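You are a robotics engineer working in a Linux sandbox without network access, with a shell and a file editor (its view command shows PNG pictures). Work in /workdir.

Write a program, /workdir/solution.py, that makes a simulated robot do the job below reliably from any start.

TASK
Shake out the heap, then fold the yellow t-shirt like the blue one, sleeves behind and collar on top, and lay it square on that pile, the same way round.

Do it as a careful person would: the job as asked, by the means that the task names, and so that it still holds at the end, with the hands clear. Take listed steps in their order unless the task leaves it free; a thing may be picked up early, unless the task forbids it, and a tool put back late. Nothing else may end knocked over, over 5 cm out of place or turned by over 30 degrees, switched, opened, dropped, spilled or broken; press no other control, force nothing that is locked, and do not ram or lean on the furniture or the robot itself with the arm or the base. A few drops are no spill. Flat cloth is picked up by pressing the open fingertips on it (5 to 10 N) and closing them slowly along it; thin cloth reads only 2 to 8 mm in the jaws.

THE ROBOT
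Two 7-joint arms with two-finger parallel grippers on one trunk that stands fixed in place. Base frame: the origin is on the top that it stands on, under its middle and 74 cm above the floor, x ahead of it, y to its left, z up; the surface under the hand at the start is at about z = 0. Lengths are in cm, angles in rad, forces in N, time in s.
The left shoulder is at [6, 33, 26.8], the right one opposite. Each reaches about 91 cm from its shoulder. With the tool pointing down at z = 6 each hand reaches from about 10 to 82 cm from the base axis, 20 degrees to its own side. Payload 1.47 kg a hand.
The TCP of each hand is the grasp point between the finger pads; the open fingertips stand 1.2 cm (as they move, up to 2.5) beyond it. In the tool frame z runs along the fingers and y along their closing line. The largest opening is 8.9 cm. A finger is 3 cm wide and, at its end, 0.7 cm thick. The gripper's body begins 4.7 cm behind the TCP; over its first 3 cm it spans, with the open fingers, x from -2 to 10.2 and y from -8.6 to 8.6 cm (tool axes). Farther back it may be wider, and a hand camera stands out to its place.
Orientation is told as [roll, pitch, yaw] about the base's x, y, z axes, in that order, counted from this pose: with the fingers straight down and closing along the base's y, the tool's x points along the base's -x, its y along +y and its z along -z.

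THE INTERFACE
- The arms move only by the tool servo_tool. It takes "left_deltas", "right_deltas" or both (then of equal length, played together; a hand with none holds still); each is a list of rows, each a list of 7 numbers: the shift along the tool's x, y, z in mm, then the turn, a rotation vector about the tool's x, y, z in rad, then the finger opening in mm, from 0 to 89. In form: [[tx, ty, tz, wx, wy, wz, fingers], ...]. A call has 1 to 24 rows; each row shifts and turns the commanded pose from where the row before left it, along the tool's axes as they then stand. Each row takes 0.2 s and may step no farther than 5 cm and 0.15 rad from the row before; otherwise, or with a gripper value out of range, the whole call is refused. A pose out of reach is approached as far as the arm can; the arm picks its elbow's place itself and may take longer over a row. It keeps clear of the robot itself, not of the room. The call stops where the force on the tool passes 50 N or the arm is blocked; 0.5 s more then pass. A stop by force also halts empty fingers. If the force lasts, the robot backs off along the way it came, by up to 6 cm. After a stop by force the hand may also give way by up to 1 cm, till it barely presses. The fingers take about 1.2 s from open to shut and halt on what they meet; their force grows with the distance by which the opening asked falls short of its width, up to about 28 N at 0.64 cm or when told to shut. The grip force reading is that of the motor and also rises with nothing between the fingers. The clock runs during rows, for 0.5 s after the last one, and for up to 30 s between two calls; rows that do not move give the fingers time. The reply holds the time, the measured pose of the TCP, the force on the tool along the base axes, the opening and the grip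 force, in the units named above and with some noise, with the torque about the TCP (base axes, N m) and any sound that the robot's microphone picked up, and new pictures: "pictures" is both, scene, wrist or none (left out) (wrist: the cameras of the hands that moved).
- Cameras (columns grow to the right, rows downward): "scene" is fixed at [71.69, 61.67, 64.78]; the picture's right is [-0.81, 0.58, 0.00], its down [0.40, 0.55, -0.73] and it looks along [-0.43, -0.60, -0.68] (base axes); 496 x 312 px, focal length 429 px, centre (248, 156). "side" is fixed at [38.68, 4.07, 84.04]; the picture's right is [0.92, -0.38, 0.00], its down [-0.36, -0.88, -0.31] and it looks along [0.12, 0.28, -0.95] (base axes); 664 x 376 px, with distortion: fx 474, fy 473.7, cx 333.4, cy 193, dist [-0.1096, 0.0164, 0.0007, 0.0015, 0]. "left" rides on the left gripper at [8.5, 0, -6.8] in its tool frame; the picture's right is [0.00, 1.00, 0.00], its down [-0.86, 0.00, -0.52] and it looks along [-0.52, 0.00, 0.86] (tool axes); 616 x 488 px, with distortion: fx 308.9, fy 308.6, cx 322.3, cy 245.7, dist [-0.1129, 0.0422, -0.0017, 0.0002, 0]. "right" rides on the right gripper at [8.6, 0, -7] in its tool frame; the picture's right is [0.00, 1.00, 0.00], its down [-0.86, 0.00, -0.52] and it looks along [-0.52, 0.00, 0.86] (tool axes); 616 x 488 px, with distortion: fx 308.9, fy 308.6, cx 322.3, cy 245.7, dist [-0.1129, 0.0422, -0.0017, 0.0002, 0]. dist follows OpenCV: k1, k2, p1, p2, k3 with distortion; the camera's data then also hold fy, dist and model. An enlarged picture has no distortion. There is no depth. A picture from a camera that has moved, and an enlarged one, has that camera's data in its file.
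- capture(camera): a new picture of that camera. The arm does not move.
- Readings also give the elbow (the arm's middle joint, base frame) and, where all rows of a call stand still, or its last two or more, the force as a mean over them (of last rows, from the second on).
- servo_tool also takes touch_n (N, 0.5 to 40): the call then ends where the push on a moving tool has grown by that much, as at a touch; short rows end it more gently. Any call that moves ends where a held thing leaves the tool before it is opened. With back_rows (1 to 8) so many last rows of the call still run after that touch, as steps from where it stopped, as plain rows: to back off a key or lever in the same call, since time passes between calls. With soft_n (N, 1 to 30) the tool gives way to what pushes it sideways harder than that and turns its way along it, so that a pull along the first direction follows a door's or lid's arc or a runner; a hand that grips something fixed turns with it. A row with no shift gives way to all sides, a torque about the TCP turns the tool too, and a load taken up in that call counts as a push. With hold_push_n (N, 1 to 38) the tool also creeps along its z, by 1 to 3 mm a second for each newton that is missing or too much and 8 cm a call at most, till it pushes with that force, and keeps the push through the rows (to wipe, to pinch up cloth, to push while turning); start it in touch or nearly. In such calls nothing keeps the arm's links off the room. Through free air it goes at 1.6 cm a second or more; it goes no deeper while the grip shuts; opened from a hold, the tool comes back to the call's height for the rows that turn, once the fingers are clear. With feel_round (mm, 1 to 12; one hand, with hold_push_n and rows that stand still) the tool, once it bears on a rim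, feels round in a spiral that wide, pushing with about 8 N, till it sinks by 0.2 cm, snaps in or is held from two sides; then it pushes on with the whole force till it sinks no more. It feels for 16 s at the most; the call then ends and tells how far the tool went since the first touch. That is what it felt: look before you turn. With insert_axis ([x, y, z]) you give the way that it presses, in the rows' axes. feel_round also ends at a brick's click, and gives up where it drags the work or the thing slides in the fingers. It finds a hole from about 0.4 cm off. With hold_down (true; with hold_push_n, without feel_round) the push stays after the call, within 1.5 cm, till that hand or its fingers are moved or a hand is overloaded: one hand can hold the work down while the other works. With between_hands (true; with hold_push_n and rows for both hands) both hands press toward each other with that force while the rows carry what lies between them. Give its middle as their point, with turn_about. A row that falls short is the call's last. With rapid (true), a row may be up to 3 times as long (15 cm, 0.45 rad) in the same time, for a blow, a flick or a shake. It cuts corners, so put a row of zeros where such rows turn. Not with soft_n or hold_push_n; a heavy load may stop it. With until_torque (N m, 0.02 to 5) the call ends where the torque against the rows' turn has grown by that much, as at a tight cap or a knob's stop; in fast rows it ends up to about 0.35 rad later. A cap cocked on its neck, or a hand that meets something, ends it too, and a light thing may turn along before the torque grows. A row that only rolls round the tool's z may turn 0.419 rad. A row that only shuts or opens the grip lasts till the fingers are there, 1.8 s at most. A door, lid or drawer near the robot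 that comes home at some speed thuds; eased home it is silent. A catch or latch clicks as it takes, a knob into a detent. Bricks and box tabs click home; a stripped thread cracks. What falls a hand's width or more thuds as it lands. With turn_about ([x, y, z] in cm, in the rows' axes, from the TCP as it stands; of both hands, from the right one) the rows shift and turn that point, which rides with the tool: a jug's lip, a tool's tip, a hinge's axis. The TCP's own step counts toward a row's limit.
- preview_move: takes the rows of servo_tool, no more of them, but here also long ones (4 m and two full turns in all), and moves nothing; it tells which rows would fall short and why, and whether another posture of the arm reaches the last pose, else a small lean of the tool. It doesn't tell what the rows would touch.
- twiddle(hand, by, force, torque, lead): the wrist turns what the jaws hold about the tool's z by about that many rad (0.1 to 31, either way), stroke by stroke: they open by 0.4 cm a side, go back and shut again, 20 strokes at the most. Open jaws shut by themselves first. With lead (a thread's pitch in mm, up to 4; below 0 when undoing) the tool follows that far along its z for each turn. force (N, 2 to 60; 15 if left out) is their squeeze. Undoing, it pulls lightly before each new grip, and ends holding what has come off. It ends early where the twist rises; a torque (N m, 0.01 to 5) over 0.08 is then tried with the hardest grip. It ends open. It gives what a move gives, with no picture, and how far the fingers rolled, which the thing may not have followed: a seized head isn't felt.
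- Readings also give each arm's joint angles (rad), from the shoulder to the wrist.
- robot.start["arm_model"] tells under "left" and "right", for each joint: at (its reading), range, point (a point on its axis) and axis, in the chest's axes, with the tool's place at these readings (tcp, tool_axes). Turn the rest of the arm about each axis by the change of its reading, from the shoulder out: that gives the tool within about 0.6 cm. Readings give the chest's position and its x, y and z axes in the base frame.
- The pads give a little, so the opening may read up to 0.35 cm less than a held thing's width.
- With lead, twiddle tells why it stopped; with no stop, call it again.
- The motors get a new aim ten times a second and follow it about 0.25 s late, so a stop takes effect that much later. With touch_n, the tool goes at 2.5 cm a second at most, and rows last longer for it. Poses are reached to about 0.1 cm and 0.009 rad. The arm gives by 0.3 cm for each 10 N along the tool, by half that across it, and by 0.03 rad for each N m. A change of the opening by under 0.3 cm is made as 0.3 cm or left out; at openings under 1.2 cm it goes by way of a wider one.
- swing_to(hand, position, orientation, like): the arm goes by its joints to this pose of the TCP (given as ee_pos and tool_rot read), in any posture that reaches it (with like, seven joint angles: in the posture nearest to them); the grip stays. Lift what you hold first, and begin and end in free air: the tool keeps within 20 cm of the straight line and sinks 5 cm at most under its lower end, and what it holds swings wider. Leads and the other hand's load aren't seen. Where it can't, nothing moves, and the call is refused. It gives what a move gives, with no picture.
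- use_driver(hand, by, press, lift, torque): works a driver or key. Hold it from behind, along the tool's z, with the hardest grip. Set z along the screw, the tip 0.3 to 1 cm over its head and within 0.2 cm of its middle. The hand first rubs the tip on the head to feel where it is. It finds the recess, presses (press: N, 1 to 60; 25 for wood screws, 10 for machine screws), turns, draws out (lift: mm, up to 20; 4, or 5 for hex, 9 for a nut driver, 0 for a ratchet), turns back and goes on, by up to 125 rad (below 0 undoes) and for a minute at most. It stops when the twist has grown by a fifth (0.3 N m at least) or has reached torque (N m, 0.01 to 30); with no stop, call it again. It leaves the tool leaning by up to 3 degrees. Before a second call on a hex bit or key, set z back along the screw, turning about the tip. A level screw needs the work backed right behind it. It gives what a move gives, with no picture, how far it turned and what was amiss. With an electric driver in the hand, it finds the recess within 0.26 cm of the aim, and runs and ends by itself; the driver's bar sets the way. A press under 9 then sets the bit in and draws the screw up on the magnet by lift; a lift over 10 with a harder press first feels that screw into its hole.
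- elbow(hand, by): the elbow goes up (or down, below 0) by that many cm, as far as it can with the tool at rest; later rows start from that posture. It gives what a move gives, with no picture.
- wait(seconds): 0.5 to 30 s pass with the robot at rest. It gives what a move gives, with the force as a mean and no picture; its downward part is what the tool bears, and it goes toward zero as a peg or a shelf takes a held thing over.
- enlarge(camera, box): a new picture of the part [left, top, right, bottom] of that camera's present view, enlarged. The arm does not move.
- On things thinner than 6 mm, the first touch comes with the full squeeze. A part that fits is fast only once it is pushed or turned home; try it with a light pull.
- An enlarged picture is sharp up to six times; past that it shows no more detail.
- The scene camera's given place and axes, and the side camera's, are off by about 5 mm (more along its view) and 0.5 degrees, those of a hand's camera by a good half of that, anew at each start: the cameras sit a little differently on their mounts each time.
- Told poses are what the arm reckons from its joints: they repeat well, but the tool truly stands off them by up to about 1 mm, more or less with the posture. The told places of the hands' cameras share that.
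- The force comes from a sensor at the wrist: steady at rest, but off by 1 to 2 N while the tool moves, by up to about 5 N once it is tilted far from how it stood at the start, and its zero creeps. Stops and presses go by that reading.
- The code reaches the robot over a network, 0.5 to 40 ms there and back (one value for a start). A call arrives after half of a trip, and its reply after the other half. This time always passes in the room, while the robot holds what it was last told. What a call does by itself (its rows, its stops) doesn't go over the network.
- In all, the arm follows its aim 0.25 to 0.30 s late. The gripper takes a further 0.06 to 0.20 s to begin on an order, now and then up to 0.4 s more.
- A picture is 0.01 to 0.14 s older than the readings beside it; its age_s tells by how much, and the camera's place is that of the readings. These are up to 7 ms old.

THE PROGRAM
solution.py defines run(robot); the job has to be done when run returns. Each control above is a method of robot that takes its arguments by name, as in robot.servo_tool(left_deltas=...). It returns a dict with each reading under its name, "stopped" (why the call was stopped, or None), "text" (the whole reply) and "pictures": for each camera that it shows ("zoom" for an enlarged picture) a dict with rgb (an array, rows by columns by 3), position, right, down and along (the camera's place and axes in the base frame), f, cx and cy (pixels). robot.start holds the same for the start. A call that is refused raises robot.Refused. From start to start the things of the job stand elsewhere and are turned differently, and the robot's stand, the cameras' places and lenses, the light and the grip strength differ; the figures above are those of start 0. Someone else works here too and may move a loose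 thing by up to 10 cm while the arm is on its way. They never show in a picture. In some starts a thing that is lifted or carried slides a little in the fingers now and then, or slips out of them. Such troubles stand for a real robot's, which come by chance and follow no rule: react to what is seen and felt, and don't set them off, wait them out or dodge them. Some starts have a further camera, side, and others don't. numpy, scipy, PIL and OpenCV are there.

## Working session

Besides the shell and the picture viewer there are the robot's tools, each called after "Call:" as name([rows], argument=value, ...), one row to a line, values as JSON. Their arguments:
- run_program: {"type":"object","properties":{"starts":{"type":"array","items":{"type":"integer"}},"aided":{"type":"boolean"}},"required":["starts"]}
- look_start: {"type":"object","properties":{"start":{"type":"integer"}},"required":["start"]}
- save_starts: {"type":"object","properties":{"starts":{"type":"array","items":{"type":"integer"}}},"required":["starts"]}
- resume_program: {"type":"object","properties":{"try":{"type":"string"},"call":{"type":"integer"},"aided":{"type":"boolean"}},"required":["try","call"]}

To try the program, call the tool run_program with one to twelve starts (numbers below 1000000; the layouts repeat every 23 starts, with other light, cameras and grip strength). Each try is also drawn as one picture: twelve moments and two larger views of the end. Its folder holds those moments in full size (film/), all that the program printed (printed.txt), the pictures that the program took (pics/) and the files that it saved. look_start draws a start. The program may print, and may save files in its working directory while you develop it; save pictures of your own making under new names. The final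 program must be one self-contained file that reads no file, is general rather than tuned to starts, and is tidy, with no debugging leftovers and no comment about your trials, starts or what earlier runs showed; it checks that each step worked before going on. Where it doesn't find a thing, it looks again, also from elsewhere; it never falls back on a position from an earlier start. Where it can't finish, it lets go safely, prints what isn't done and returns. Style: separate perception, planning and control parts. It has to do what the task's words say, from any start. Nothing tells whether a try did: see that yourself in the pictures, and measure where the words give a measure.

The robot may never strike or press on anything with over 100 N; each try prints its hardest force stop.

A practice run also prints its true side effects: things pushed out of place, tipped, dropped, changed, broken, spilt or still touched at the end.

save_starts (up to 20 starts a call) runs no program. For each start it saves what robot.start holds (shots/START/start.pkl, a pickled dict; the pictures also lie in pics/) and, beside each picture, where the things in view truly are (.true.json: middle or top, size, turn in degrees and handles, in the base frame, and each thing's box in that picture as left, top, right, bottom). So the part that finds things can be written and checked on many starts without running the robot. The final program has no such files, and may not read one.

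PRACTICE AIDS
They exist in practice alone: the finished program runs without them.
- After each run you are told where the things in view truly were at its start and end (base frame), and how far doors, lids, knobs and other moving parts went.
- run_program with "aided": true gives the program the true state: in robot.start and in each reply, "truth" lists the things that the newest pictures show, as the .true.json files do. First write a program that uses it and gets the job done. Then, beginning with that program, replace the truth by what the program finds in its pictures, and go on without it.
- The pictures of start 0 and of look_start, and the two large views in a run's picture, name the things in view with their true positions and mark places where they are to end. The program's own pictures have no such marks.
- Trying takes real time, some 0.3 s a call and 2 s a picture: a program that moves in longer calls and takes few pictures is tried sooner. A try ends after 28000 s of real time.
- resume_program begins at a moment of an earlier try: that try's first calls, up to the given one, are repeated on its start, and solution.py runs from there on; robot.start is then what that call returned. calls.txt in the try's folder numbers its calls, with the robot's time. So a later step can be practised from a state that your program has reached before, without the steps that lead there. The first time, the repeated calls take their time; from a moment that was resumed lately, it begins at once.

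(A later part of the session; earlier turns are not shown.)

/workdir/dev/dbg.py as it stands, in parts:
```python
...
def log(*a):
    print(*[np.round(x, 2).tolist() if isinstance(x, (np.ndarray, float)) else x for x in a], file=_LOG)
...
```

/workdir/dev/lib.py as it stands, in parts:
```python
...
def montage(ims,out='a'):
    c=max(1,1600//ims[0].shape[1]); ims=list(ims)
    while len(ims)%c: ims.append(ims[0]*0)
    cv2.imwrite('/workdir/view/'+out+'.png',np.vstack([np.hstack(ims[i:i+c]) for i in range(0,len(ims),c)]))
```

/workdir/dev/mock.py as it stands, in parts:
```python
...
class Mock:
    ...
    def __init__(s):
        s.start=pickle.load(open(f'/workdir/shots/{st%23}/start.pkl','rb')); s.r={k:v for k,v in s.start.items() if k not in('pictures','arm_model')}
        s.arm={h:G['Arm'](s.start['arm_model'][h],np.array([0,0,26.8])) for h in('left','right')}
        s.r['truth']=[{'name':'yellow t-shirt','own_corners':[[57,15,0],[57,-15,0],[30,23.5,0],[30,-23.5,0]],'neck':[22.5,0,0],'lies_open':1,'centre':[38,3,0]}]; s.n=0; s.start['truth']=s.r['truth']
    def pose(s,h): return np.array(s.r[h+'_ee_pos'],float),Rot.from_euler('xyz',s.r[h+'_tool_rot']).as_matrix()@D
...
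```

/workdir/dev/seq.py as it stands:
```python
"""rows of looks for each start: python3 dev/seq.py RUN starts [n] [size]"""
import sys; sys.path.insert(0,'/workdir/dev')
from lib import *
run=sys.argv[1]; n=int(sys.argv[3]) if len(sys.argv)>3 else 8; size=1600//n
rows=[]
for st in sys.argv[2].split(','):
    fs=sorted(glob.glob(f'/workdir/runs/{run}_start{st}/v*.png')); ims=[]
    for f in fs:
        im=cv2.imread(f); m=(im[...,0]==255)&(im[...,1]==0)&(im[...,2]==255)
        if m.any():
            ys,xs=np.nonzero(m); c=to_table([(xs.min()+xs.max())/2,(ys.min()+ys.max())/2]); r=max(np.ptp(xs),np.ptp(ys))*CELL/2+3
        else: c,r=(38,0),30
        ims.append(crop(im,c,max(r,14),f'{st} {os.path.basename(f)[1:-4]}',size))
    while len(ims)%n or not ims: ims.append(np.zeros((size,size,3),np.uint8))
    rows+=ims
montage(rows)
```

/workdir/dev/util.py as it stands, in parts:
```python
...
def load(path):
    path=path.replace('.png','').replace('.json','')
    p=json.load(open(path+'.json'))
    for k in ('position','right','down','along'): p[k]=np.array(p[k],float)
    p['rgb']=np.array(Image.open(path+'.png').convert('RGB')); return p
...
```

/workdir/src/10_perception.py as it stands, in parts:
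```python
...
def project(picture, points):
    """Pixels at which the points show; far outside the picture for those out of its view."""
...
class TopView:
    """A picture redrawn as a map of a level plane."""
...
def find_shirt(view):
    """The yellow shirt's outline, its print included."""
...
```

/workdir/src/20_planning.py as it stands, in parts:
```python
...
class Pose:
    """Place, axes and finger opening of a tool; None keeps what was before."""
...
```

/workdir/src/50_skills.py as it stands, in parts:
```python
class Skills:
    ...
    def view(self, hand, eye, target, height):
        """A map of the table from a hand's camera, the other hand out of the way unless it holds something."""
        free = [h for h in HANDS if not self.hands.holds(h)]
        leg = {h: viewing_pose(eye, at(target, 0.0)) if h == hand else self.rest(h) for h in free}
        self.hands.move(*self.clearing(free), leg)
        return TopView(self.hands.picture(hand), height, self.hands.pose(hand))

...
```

View /workdir/view/a.png

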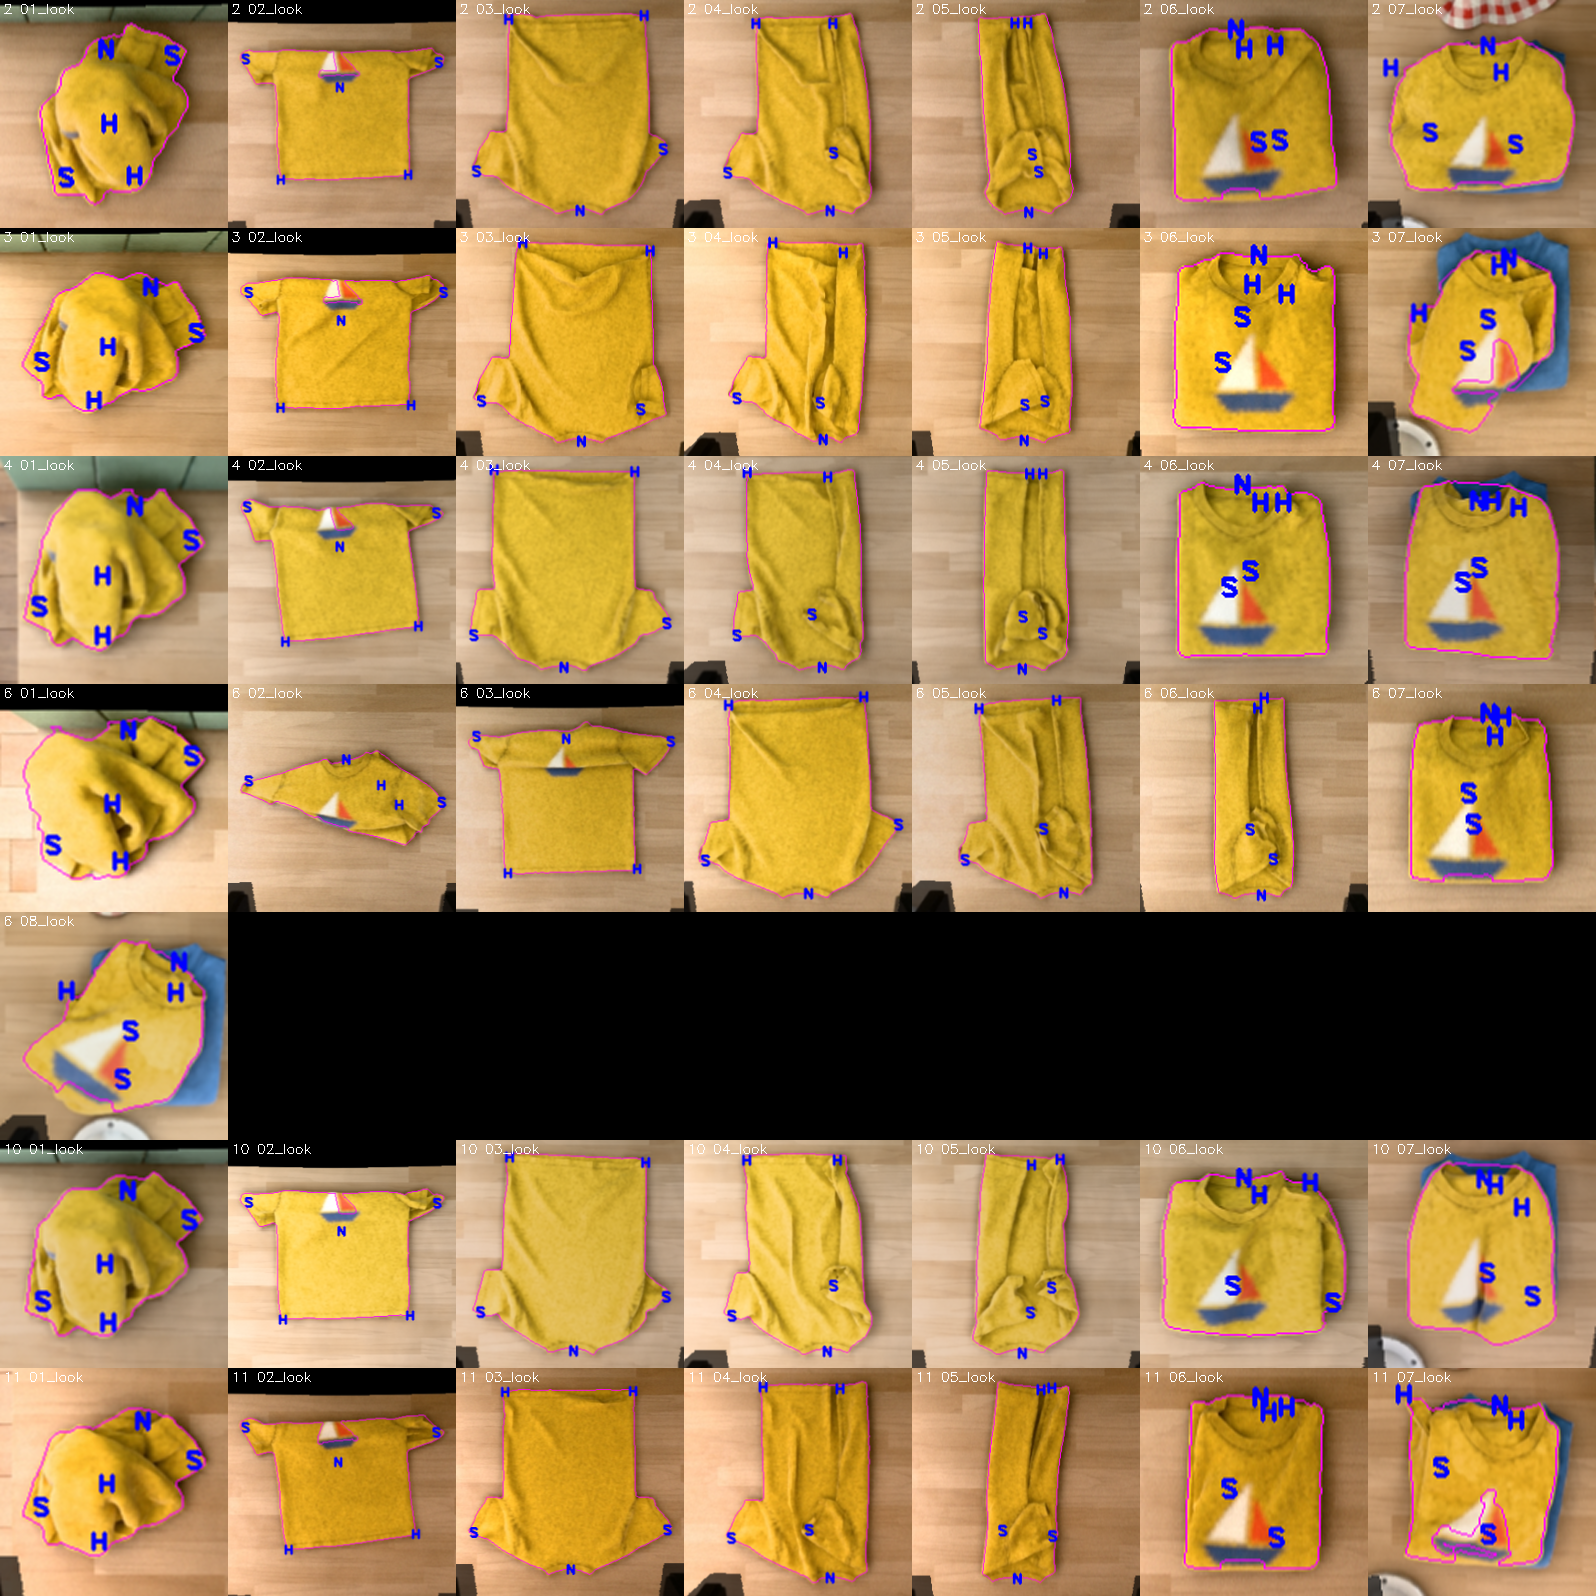

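```bash
cd /workdir; python3 dev/seq.py 011 0,9,1,5,7,8 8; for s in 1 7; do echo "-- $s"; tail -12 runs/011_start$s/log.txt | cut -c1-330; done; for s in 5 8; do echo "-- $s"; tail -10 runs/011_start$s/log.txt | cut -c1-330; done
```

```text
-- 1
== fold_side -1 1.4
== fold_over 1.4 0.45
== pinch left [28.08, 23.6] [-0.03, -1.0] facing -0.03
== pinch right [56.88, 18.02] [-0.03, -1.0] facing -0.03
#45 servo 24  t=121.8 w=780 l p 28.5,23.5,2.8 F 0.4,-0.3,1.0 w 4.23 g 0 q 0.4,-0.2,-0.1,3.0,0.1,0.5,0.3 | r p 56.5,18.1,2.9 F -0.1,-0.4,1.8 w 3.96 g 0 q 1.2,1.4,-1.1,0.9,1.0,1.3,0.5 
#46 servo 7 {'hold_push_n': 7.0} t=123.8 w=798 l p 28.5,21.3,2.8 F -0.4,1.6,8.6 w 0.36 g 6 q 0.5,-0.2,-0.0,2.9,0.1,0.5,0.4 | r p 56.5,16.2,2.9 F 0.4,1.2,6.0 w 0.32 g 6 q 1.3,1.3,-1.1,1.0,1.1,1.2,0.4 
#47 servo 3  t=126.3 w=824 l p 28.5,21.2,2.9 F 0.2,-0.8,1.3 w 0.27 g 28 q 0.5,-0.2,-0.0,2.9,0.1,0.5,0.4 | r p 56.5,16.2,3.0 F 0.2,-0.2,0.8 w 0.24 g 28 q 1.3,1.3,-1.1,1.0,1.1,1.2,0.4 
#48 servo 16  t=128.3 w=844 l p 27.6,13.4,11.2 F 0.5,0.1,-0.1 w 0.27 g 28 q 0.5,-0.4,0.3,2.7,-0.0,0.9,0.8 | r p 56.6,9.4,8.5 F -0.2,-0.1,-0.5 w 0.24 g 28 q 1.3,1.1,-1.1,1.4,1.1,1.2,0.2 
== trouble in fold_over a hand fell 18 cm short of its aim
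== trouble in fold_side a hand fell 18 cm short of its aim
== trouble in fold a hand fell 18 cm short of its aim
TROUBLE a hand fell 18 cm short of its aim
-- 7
== pinch left [55.26, -15.58] [0.04, 1.0] facing -0.04
#35 servo 24  t=110.0 w=834 l p 46.1,-10.0,21.0 F -0.4,0.0,0.1 w 3.96 g 0 q 1.0,0.4,-0.3,1.5,0.1,1.2,0.7 | r p 30.3,-23.4,20.8 F 0.0,-0.1,0.3 w 4.27 g 0 q 1.4,-1.2,-0.8,2.7,-0.7,1.5,-2.0 
#36 servo 10  t=113.3 w=849 l p 55.3,-15.6,2.6 F -0.7,0.4,2.2 w 3.96 g 1 q 0.9,1.1,-0.2,1.0,0.2,1.1,0.6 | r p 30.3,-17.9,2.7 F 0.0,-0.6,1.5 w 4.27 g 1 q 1.8,-0.8,-1.5,2.8,-1.2,0.8,-1.7 
#37 servo 7 {'hold_push_n': 7.0} t=121.2 w=942 l p 55.5,-15.6,2.7 F 0.1,0.2,6.4 w 0.29 g 14 q 0.9,1.1,-0.2,1.0,0.2,1.1,0.7 | r p 30.4,-17.8,2.7 F -0.6,-1.1,9.0 w 0.31 g 5 q 1.9,-0.8,-1.5,2.8,-1.2,0.8,-1.7 
#38 servo 3  t=123.7 w=968 l p 55.4,-15.6,2.7 F 0.0,-0.2,0.6 w 0.24 g 28 q 0.9,1.1,-0.2,1.0,0.2,1.1,0.7 | r p 30.4,-17.8,2.8 F -0.1,0.0,0.8 w 0.29 g 28 q 1.9,-0.8,-1.5,2.8,-1.2,0.8,-1.7 
#39 servo 11  t=126.5 w=1014 l p 55.6,-3.7,3.1 F 0.1,0.0,0.2 w 0.24 g 28 q 0.5,0.7,0.1,1.8,0.7,0.6,-0.1 | r p 31.0,0.4,3.2 F -0.1,0.2,-0.4 w 0.24 g 28 q 3.1,-1.3,-1.7,2.0,-1.2,1.8,-1.3 
#40 servo 1  t=127.6 w=1024 l p 55.7,-3.6,3.0 F -0.4,-0.4,1.4 w 1.32 g 0 q 0.5,0.6,0.1,1.8,0.7,0.6,-0.1 | r p 31.0,0.4,3.3 F -0.1,0.3,-0.8 w 1.37 g 0 q 3.1,-1.3,-1.7,2.0,-1.2,1.8,-1.3 
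#41 servo 6  t=128.9 w=1035 l p 55.7,-2.5,3.3 F 0.7,-0.1,2.5 w 3.43 g 0 q 0.5,0.6,0.1,1.8,0.7,0.6,-0.1 | r p 31.1,0.8,3.4 F 0.4,0.1,1.4 w 3.36 g 0 q 3.1,-1.5,-1.6,1.9,-1.4,2.0,-1.2 
== trouble in fold_over a hand fell 8 cm short of its aim
== trouble in fold_side a hand fell 8 cm short of its aim
== trouble in fold a hand fell 8 cm short of its aim
TROUBLE a hand fell 8 cm short of its aim
-- 5
== fold_over 1.8 0.2
== pinch left [14.92, 2.39] [0.99, -0.15] facing 1.42
== pinch right [17.41, -11.31] [0.94, 0.34] facing -1.22
#77 servo 20  t=213.5 w=1404 l p 15.4,2.6,2.9 F -0.1,0.1,0.6 w 4.83 g 0 q 0.8,-0.1,0.5,2.9,0.3,0.3,2.4 | r p 17.6,-10.9,2.9 F -0.2,0.5,-0.5 w 4.81 g 0 q 0.2,-0.4,1.1,2.9,0.6,0.6,2.0 
#78 servo 7 {'hold_push_n': 7.0} t=216.1 w=1427 l p 17.8,2.1,2.9 F -1.0,0.2,8.1 w 0.00 g 2 q 0.7,-0.0,0.5,2.8,0.2,0.3,2.4 | r p 20.0,-9.9,2.8 F 1.0,0.6,8.8 w 0.39 g 16 q 0.0,-0.3,1.2,2.9,0.5,0.5,2.0 
#79 servo 3  t=219.0 w=1448 l p 17.8,2.0,3.0 F 0.3,-0.1,1.0 w 0.00 g 23 q 0.7,-0.0,0.5,2.8,0.2,0.3,2.4 
== trouble in fold_over a hand holds no cloth
== trouble in fold_in_half a hand holds no cloth
== trouble in fold a hand holds no cloth
TROUBLE a hand holds no cloth
-- 8
== fold_over 1.8 0.2
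== pinch left [15.2, 7.0] [0.97, -0.25] facing 1.32
== pinch right [17.4, -7.6] [0.97, 0.25] facing -1.32
#53 servo 21  t=140.0 w=956 l p 15.6,7.1,2.9 F 0.1,-0.6,0.5 w 4.84 g 0 q 1.2,-0.2,0.0,3.0,0.1,0.3,2.4 | r p 17.9,-7.6,2.8 F 0.0,-0.3,1.4 w 4.89 g 0 q 0.1,-0.3,1.2,2.9,0.8,0.5,1.9 
#54 servo 7 {'hold_push_n': 7.0} t=142.5 w=982 l p 18.0,6.4,2.9 F 0.6,-0.9,6.3 w 0.00 g 15 q 1.1,-0.1,0.0,2.9,0.1,0.3,2.4 | r p 20.3,-6.9,2.8 F -0.9,-0.3,7.5 w 0.36 g 7 q -0.1,-0.3,1.3,2.9,0.7,0.4,1.9 
#55 servo 3  t=149.8 w=1046 r p 20.2,-6.9,3.0 F -0.2,-0.1,1.2 w 0.36 g 3 q -0.0,-0.3,1.3,2.8,0.7,0.4,1.8 
== trouble in fold_over a hand holds no cloth
== trouble in fold_in_half a hand holds no cloth
== trouble in fold a hand holds no cloth
TROUBLE a hand holds no cloth
```

View /workdir/view/a.png

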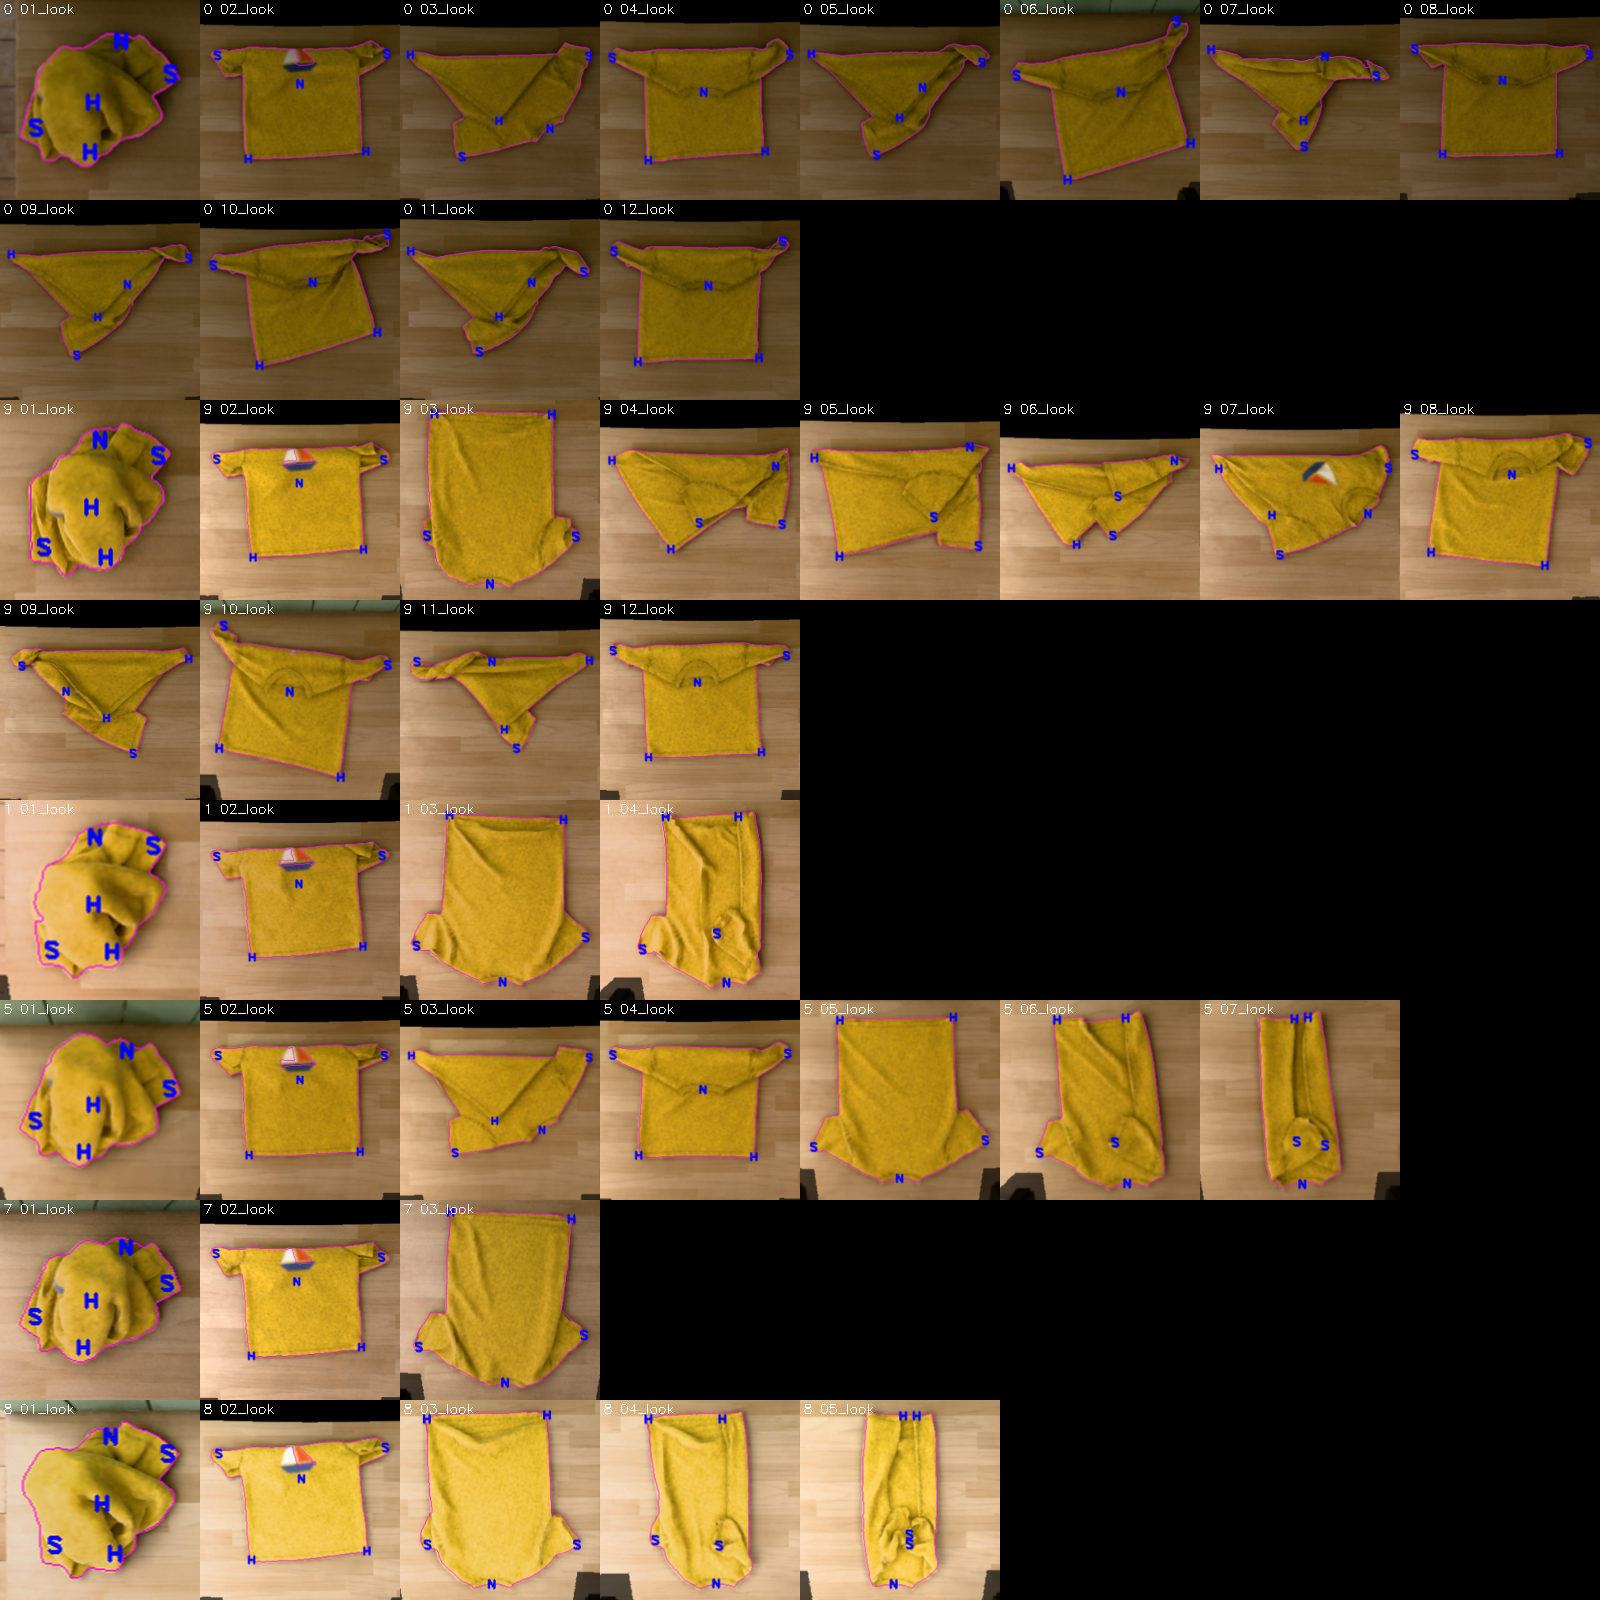

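View /workdir/runs/011_start4/film.png

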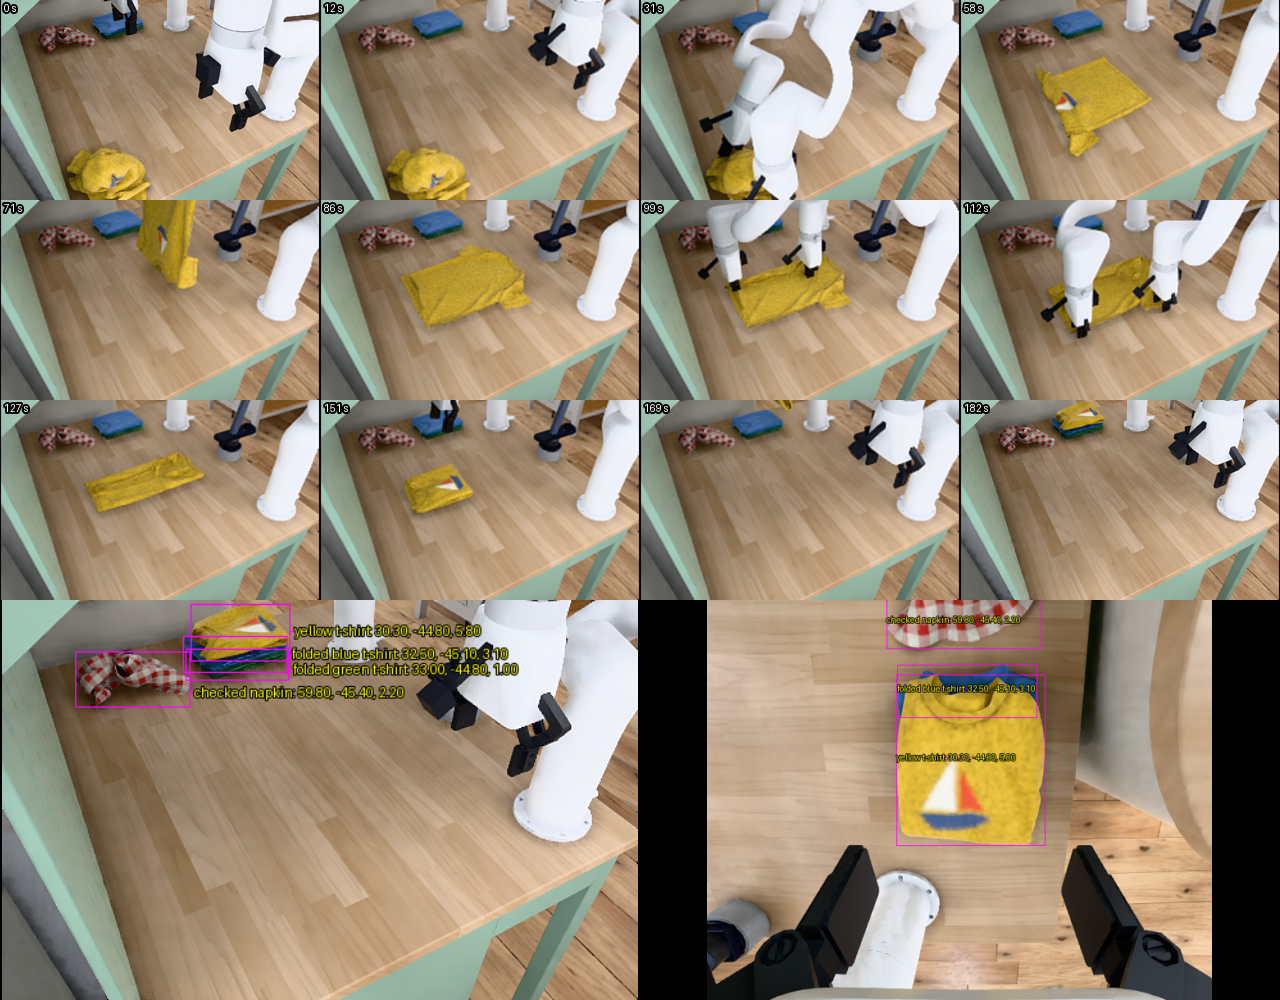

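```bash
cd /workdir; tail -3 runs/011_start1/calls.txt | cut -c1-600; cat runs/011_start1/printed.txt | tail -5; grep -h "  !" runs/011_start*/log.txt | sort | uniq -c | sort -rn | head -20; grep -v "== pinch" runs/011_start4/log.txt | cut -c1-250 | tail -62
```

```text
46 123.8 s servo_tool
47 126.3 s servo_tool
48 128.3 s servo_tool
== look 2 area 1025.8 print 20.92 w 31.65 l 30.89 m 0.37 rise [0.99, 0.12] hem [30.91, 0.79]
== spread_by_hem
#26 servo 23  t=63.3 w=444 l p 30.1,14.2,2.6 F -0.2,-0.4,2.5 w 4.31 g 0 q 1.4,-0.1,-0.8,2.8,-0.2,0.4,-0.6 | r p 33.0,-12.6,2.6 F -0.2,0.0,1.4 w 4.31 g 0 q 0.8,0.0,-0.1,2.7,0.0,0.4,-1.1 
#27 servo 7 {'hold_push_n': 7.0} t=65.3 w=465 l p 32.4,14.3,2.7 F -1.9,0.0,9.7 w 0.33 g 22 q 1.5,-0.0,-0.9,2.8,-0.1,0.4,-0.8 | r p 35.1,-12.2,2.7 F -2.2,-0.2,7.4 w 0.33 g 7 q 0.8,0.1,-0.2,2.7,0.0,0.4,-1.1 
#28 servo 3  t=67.2 w=487 r p 35.1,-12.2,2.7 F -0.3,0.0,2.6 w 0.29 g 22 q 0.8,0.1,-0.2,2.7,0.0,0.4,-1.1 
== spread 40.9
#29 servo 12  t=70.9 w=532 l p 30.4,13.1,45.0 F 0.2,-0.5,-0.7 w 0.33 g 22 q 1.4,-0.5,-0.4,1.8,-0.2,1.8,-0.6 | r p 30.4,-13.1,45.0 F 0.0,0.0,-0.3 w 0.29 g 22 q 0.7,-0.5,-0.0,1.8,-0.0,1.8,-0.9 
#30 servo 10 {'rapid': True} t=73.6 w=566 l p 30.5,13.1,45.0 F 0.1,-0.3,-0.5 w 0.33 g 22 q 1.4,-0.5,-0.4,1.8,-0.2,1.8,-0.6 | r p 30.4,-13.1,45.0 F -0.2,0.0,-0.2 w 0.29 g 22 q 0.8,-0.5,-0.1,1.8,-0.0,1.8,-0.9 
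#31 servo 21  t=78.5 w=621 l p 57.0,13.0,3.2 F 0.0,-0.1,1.1 w 0.33 g 22 q 1.0,0.7,-0.7,1.9,0.6,0.8,-1.6 | r p 57.0,-13.0,3.2 F -0.1,-0.2,0.8 w 0.29 g 22 q 0.6,0.5,-0.2,1.9,0.2,0.7,-1.3 
#32 servo 1  t=79.7 w=632 l p 56.9,13.0,3.1 F 0.1,-0.2,0.3 w 1.41 g 0 q 1.0,0.7,-0.7,1.9,0.6,0.8,-1.6 | r p 57.0,-13.0,3.2 F 0.0,0.0,0.3 w 1.41 g 0 q 0.6,0.5,-0.2,1.9,0.2,0.7,-1.3 
#33 servo 6  t=81.4 w=644 l p 61.5,13.0,9.2 F 0.4,-0.1,-0.1 w 3.41 g 0 q 0.9,0.7,-0.7,1.7,0.5,1.0,-1.5 | r p 61.5,-13.0,9.2 F 0.0,-0.3,0.1 w 3.41 g 0 q 0.5,0.6,-0.2,1.7,0.1,0.9,-1.3 
#34 servo 21  t=86.2 w=651 l p 34.2,-0.1,45.0 F 0.2,-0.4,-0.7 w 8.89 g 0 q 1.4,-0.2,-0.3,1.7,-0.3,1.5,1.1 | r p 31.0,-38.0,28.2 F -0.1,-0.1,0.1 w 8.89 g 0 q 0.4,-0.9,-0.4,2.5,-0.3,1.5,0.2 
#35 pic left [[59.7, 15.3, 1.2], [59.3, -15.2, 1.0], [26.2, -22.3, 0.2], [23.8, 19.7, 0.5]] [16.7, 0.1, 0.2] 0.93
== look 3 area 1374.52 print 0.0 w 30.81 l 42.93 m 0.25 rise [-1.0, 0.02] hem [59.53, 0.01]
== fold
== fold_side 1 1.1
== fold_over 1.1 0.0
#36 servo 17  t=90.5 w=667 l p 57.0,-15.2,2.7 F 0.2,-0.2,0.8 w 4.00 g 0 q 0.9,1.1,-0.3,0.9,0.3,1.1,0.6 | r p 29.6,-21.7,2.7 F -0.2,-0.2,1.3 w 4.29 g 0 q 0.6,-0.2,-0.2,3.0,-0.1,0.4,0.5 
#37 servo 7 {'hold_push_n': 7.0} t=93.0 w=693 l p 57.1,-13.4,2.7 F 0.0,-0.5,6.3 w 0.33 g 6 q 0.9,1.0,-0.3,1.1,0.3,1.1,0.6 | r p 29.8,-19.5,2.7 F -0.1,-0.6,8.2 w 0.20 g 12 q 0.7,-0.2,-0.2,2.9,-0.1,0.4,0.6 
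#38 servo 3  t=95.5 w=723 l p 57.1,-13.4,2.8 F 0.0,-0.5,0.0 w 0.24 g 22 q 0.9,1.0,-0.3,1.1,0.3,1.1,0.6 | r p 29.8,-19.4,2.8 F 0.0,0.1,0.8 w 0.20 g 22 q 0.7,-0.2,-0.2,2.9,-0.1,0.4,0.6 
#39 servo 16  t=99.4 w=766 l p 56.9,-4.8,3.1 F 0.4,-0.2,2.4 w 0.24 g 22 q 0.9,0.8,-0.3,1.5,0.3,0.9,0.5 | r p 29.4,1.3,3.0 F 0.1,-0.3,2.1 w 0.20 g 21 q 0.8,0.2,0.1,2.4,-0.0,0.5,1.0 
#40 servo 1  t=100.6 w=782 l p 56.9,-4.6,3.1 F 0.9,0.3,3.1 w 1.32 g 0 q 0.9,0.8,-0.3,1.5,0.3,0.9,0.5 | r p 29.4,1.3,3.0 F 0.0,0.3,1.0 w 1.41 g 0 q 0.8,0.2,0.1,2.4,-0.0,0.5,1.0 
#41 servo 6  t=102.3 w=803 l p 56.8,-0.3,8.9 F 0.1,-0.3,-0.3 w 3.43 g 0 q 0.9,0.6,-0.4,1.6,0.3,1.0,0.4 | r p 29.4,5.7,9.0 F -0.1,-0.1,-0.2 w 3.41 g 0 q 0.9,0.2,0.2,2.3,-0.0,0.7,1.1 
#42 servo 17  t=106.3 w=810 l p 34.4,0.0,45.1 F 0.0,-0.8,-0.7 w 8.84 g 0 q 1.0,-0.2,-0.0,1.7,-0.2,1.5,1.0 | r p 31.1,-38.0,28.2 F 0.0,-0.2,-0.1 w 8.89 g 0 q 0.4,-0.9,-0.4,2.5,-0.3,1.5,0.2 
#43 pic left [[59.2, 17.7, 1.2], [58.3, 0.1, 1.4], [28.3, 3.5, 2.8], [23.7, 19.9, 0.5]] [16.7, 1.3, 0.2] 0.71
== look 4 area 1039.84 print 0.0 w 24.63 l 42.8 m 2.79 rise [-1.0, -0.03] hem [59.38, 5.83]
== fold_side -1 1.4
== fold_over 1.4 0.0
#44 servo 24  t=111.9 w=825 l p 27.9,20.5,2.7 F 0.0,-0.4,0.8 w 4.31 g 1 q 1.1,-0.3,-0.7,3.0,-0.3,0.4,0.7 | r p 56.7,17.8,2.7 F -0.4,-0.5,3.0 w 4.05 g 0 q 0.8,1.1,0.0,0.9,-0.1,1.0,0.9 
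#45 servo 7 {'hold_push_n': 7.0} t=113.8 w=844 l p 28.1,18.2,2.7 F -0.2,2.5,9.0 w 0.40 g 6 q 1.1,-0.2,-0.6,2.9,-0.3,0.4,0.7 | r p 56.8,15.9,2.8 F 0.2,1.6,5.9 w 0.24 g 5 q 0.8,1.0,0.0,1.1,-0.1,1.0,0.8 
#46 servo 3  t=116.2 w=869 l p 28.1,18.2,2.8 F 0.3,-0.7,0.5 w 0.33 g 22 q 1.1,-0.2,-0.6,2.9,-0.3,0.4,0.7 | r p 56.8,15.9,2.9 F -0.1,0.2,0.4 w 0.20 g 22 q 0.8,1.0,0.0,1.1,-0.1,1.0,0.8 
#47 servo 14  t=119.8 w=907 l p 27.7,-0.3,3.5 F 0.5,-0.2,2.4 w 0.33 g 22 q 1.3,0.2,-0.3,2.5,0.1,0.5,0.9 | r p 56.9,2.0,3.3 F 0.2,0.3,0.9 w 0.20 g 22 q 0.6,0.7,0.0,1.6,-0.0,0.8,0.6 
#48 servo 1  t=120.9 w=923 l p 27.6,-0.2,3.4 F 0.3,-0.5,0.2 w 1.41 g 0 q 1.3,0.2,-0.3,2.5,0.1,0.5,0.9 | r p 56.9,2.0,3.3 F 0.2,-0.3,0.7 w 1.41 g 0 q 0.6,0.7,0.0,1.6,-0.0,0.8,0.6 
#49 servo 6  t=122.7 w=941 l p 27.7,-4.8,9.6 F 0.3,0.1,-0.5 w 3.41 g 0 q 1.4,0.1,-0.3,2.3,0.1,0.7,1.0 | r p 56.9,-2.5,9.3 F 0.2,-0.4,-0.3 w 3.41 g 0 q 0.5,0.6,0.0,1.7,-0.0,0.9,0.6 
#50 servo 17  t=127.4 w=950 l p 34.3,-0.0,45.0 F -0.1,-0.2,-0.8 w 8.89 g 0 q 1.2,-0.2,-0.2,1.7,-0.3,1.5,1.0 | r p 31.2,-37.9,28.2 F 0.4,-0.2,0.1 w 8.89 g 0 q 0.2,-0.8,-0.3,2.5,-0.2,1.4,0.1 
#51 pic left [[58.8, -1.9, 1.3], [58.6, -4.7, 1.2], [28.1, -0.4, 1.9], [24.5, -4.7, 3.3]] [17.0, -0.3, 0.2] 0.5
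== look 5 area 730.28 print 0.0 w 17.62 l 41.96 m 6.45 rise [1.0, 0.03] hem [17.47, -1.43]
== fold_in_half
== fold_over 1.8 0.2
#52 servo 20  t=133.4 w=978 l p 17.5,5.9,2.9 F 0.1,0.3,0.5 w 4.84 g 0 q 1.1,-0.1,0.1,2.9,0.3,0.3,2.3 | r p 19.2,-8.2,3.0 F 0.2,0.0,1.7 w 4.84 g 0 q 0.1,-0.3,1.1,2.9,0.9,0.5,1.7 
#53 servo 7 {'hold_push_n': 7.0} t=135.9 w=1009 l p 19.9,5.1,3.0 F -0.5,0.0,7.2 w 0.35 g 6 q 1.1,-0.1,0.0,2.9,0.2,0.3,2.2 | r p 21.6,-7.4,3.0 F 0.3,0.2,6.3 w 0.40 g 22 q -0.0,-0.2,1.2,2.9,0.8,0.4,1.7 
#54 servo 3  t=138.3 w=1038 l p 19.9,5.1,3.1 F -0.4,-0.2,1.5 w 0.29 g 22 q 1.1,-0.1,0.0,2.9,0.2,0.3,2.2 
#55 servo 22  t=143.4 w=1094 l p 58.1,5.9,4.1 F 0.5,0.2,1.7 w 0.29 g 22 q 0.6,0.7,-0.2,1.5,0.4,1.1,1.5 | r p 56.8,-7.2,4.2 F 0.3,0.6,2.4 w 0.40 g 22 q -0.1,0.8,0.6,1.6,-0.3,1.0,1.9 
#56 servo 1  t=144.6 w=1111 l p 58.1,5.9,4.0 F 0.3,0.1,0.6 w 1.36 g 0 q 0.6,0.7,-0.2,1.5,0.4,1.1,1.5 | r p 56.8,-7.3,4.1 F 0.2,0.2,0.7 w 1.41 g 0 q -0.1,0.8,0.6,1.6,-0.3,1.0,1.9 
#57 servo 6  t=146.5 w=1131 l p 62.6,5.9,10.4 F 0.4,-0.2,0.2 w 3.37 g 0 q 0.5,0.8,-0.2,1.2,0.4,1.3,1.6 | r p 61.2,-7.2,10.4 F 0.1,0.0,0.1 w 3.41 g 0 q -0.1,0.8,0.6,1.3,-0.3,1.2,1.9 
#58 servo 18  t=151.4 w=1140 l p 46.1,0.1,27.1 F 0.2,-0.2,-0.7 w 8.89 g 0 q 0.7,-0.0,0.0,2.0,-0.2,1.0,0.9 | r p 31.0,-38.0,28.2 F 0.0,0.0,-0.1 w 8.89 g 0 q -0.5,-0.8,0.2,2.5,0.1,1.4,-0.4 
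#59 pic left [[58.7, -1.9, 0.9], [58.8, -4.7, 0.6], [50.4, -0.8, 2.4], [48.4, 2.0, 1.2]] [60.9, 0.3, 0.9] 0.27
== look 6 area 377.92 print 43.36 w 20.62 l 18.62 m 5.03 rise [-0.03, 1.0] hem [50.54, -10.28]
packet [50.34, -0.94] [1.0, 0.02] 20.75 18.28 0.58
== stack
#60 servo 23  t=157.6 w=1161 l p 31.1,38.0,28.2 F 0.2,-0.3,0.1 w 8.89 g 0 q 0.5,-0.9,-0.4,2.5,-0.3,1.5,0.2 | r p 58.3,-0.8,2.5 F 0.5,-0.5,2.7 w 7.52 g 0 q 0.2,0.8,0.4,1.6,-0.4,0.9,-0.8 
#61 servo 7 {'hold_push_n': 7.0} t=160.1 w=1192 r p 55.0,-0.7,3.1 F 1.1,-1.9,13.2 w 0.99 g 10 q 0.2,0.7,0.5,1.7,-0.4,0.8,-0.7 
#62 servo 3  t=162.6 w=1221 r p 55.0,-0.8,3.4 F 0.4,-0.4,2.3 w 0.79 g 22 q 0.2,0.7,0.5,1.7,-0.4,0.8,-0.8 
#63 servo 24  t=168.1 w=1276 r p 25.2,-38.0,24.4 F 0.4,0.5,-0.6 w 0.77 g 22 q -0.2,-0.7,0.0,2.6,-0.1,1.6,-1.8 
#64 servo 3  t=169.3 w=1288 r p 22.0,-45.8,25.5 F 0.4,0.4,-0.3 w 0.77 g 22 q -0.2,-0.7,-0.1,2.5,-0.3,1.7,-2.0 
#65 servo 13  t=173.2 w=1337 r p 37.5,-44.6,8.0 F -0.2,0.3,0.3 w 0.77 g 22 q -0.1,0.1,-0.1,2.4,-0.2,1.1,-1.8 
#66 servo 1  t=174.7 w=1353 r p 37.5,-44.6,8.0 F -0.1,0.2,0.1 w 1.41 g 1 q -0.1,0.1,-0.1,2.4,-0.2,1.1,-1.8 
#67 servo 6  t=176.4 w=1368 r p 42.0,-44.3,14.8 F 0.5,0.3,-0.2 w 3.41 g 0 q -0.1,0.1,-0.1,2.1,-0.1,1.3,-1.8 
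#68 servo 21  t=182.0 w=1374 l p 30.9,37.9,28.2 F 0.0,-0.6,-0.3 w 8.89 g 0 q 0.4,-0.9,-0.4,2.5,-0.3,1.5,0.2 | r p 29.2,-45.0,29.0 F 0.2,0.2,0.2 w 8.89 g 0 q -0.2,-1.0,-0.2,2.7,-0.1,1.2,-0.4 
#69 pic right [[39.5, -46.1, 6.1], [38.6, -49.3, 5.6], [31.3, -44.4, 6.8], [29.6, -42.5, 5.1]] [39.5, -44.2, 4.4] 0.25
== look 7 area 370.76 print 46.48 w 20.71 l 18.57 m 6.44 rise [0.03, 1.0] hem [30.89, -54.05]
final [-1.34, 0.34] -0.11 21.2 18.27 0.27 2.31
```

```bash
cd /workdir; cat > dev/zoom.py <<'E'
"""python3 dev/zoom.py size radius 'RUN/start/view[@x,y]' ...  raw picture crops with the pinches that follow"""
import sys,ast; sys.path.insert(0,'/workdir/dev')
from lib import *
size,r=int(sys.argv[1]),float(sys.argv[2]); ims=[]
def fine(pic,c,r,size,h=0.5):
    g=np.linspace(r,-r,size); P=np.dstack([np.repeat((c[0]+g)[:,None],size,1),np.repeat((c[1]+g)[None],size,0),np.full((size,size),h)])
    return cv2.remap(pic['rgb'],project(pic,P).astype(np.float32),None,cv2.INTER_CUBIC)[...,::-1].copy()
for a in sys.argv[3:]:
    a,_,c=a.partition('@'); run,st,k=a.split('/')
    d=glob.glob(f'/workdir/runs/{run}_start{st}')[0]; f=glob.glob(f'{d}/v{int(k):02d}_*.pkl')[0]
    pic,g,truth=pickle.load(open(f,'rb'))[:3]
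    if c: c=np.array([float(v) for v in c.split(',')])
    else:
        o=find_shirt(TopView(pic,0.5,g and Pose(*g))).outline; c=(o.min(0)+o.max(0))/2
    im=fine(pic,c,r,size); px=lambda p:tuple(int(v) for v in ((c[1]+r-p[1])*size/2/r,(c[0]+r-p[0])*size/2/r))
    L=open(d+'/log.txt').read().split(f'== look {int(k)} ')[1].split('== look')[0]
    for m in re.finditer(r'== pinch (\w+) (\[.*?\]) (\[.*?\])',L):
        e,i=np.array(ast.literal_eval(m[2])),np.array(ast.literal_eval(m[3])); cv2.arrowedLine(im,px(e),px(e+2.5*i),(0,0,255),1,cv2.LINE_AA)
    if truth:
        for t,m in zip('HHSSN',truth['own_corners']+[truth['neck']]): cv2.circle(im,px(m),3,(255,0,0),-1)
    cv2.putText(im,a,(3,13),0,0.45,(255,255,255),1); ims.append(im)
montage(ims)
E
python3 dev/zoom.py 400 17 011/8/3@28,-10 011/8/3@28,10 011/9/3@28,10 011/10/3@28,-10 011/2/3@28,-10 011/3/3@28,-10 011/11/3@28,-10 011/4/3@28,10 011/5/7@26,-3 011/8/5@26,0 011/3/5@26,0 011/10/5@26,0
```

```text
(no output)
```

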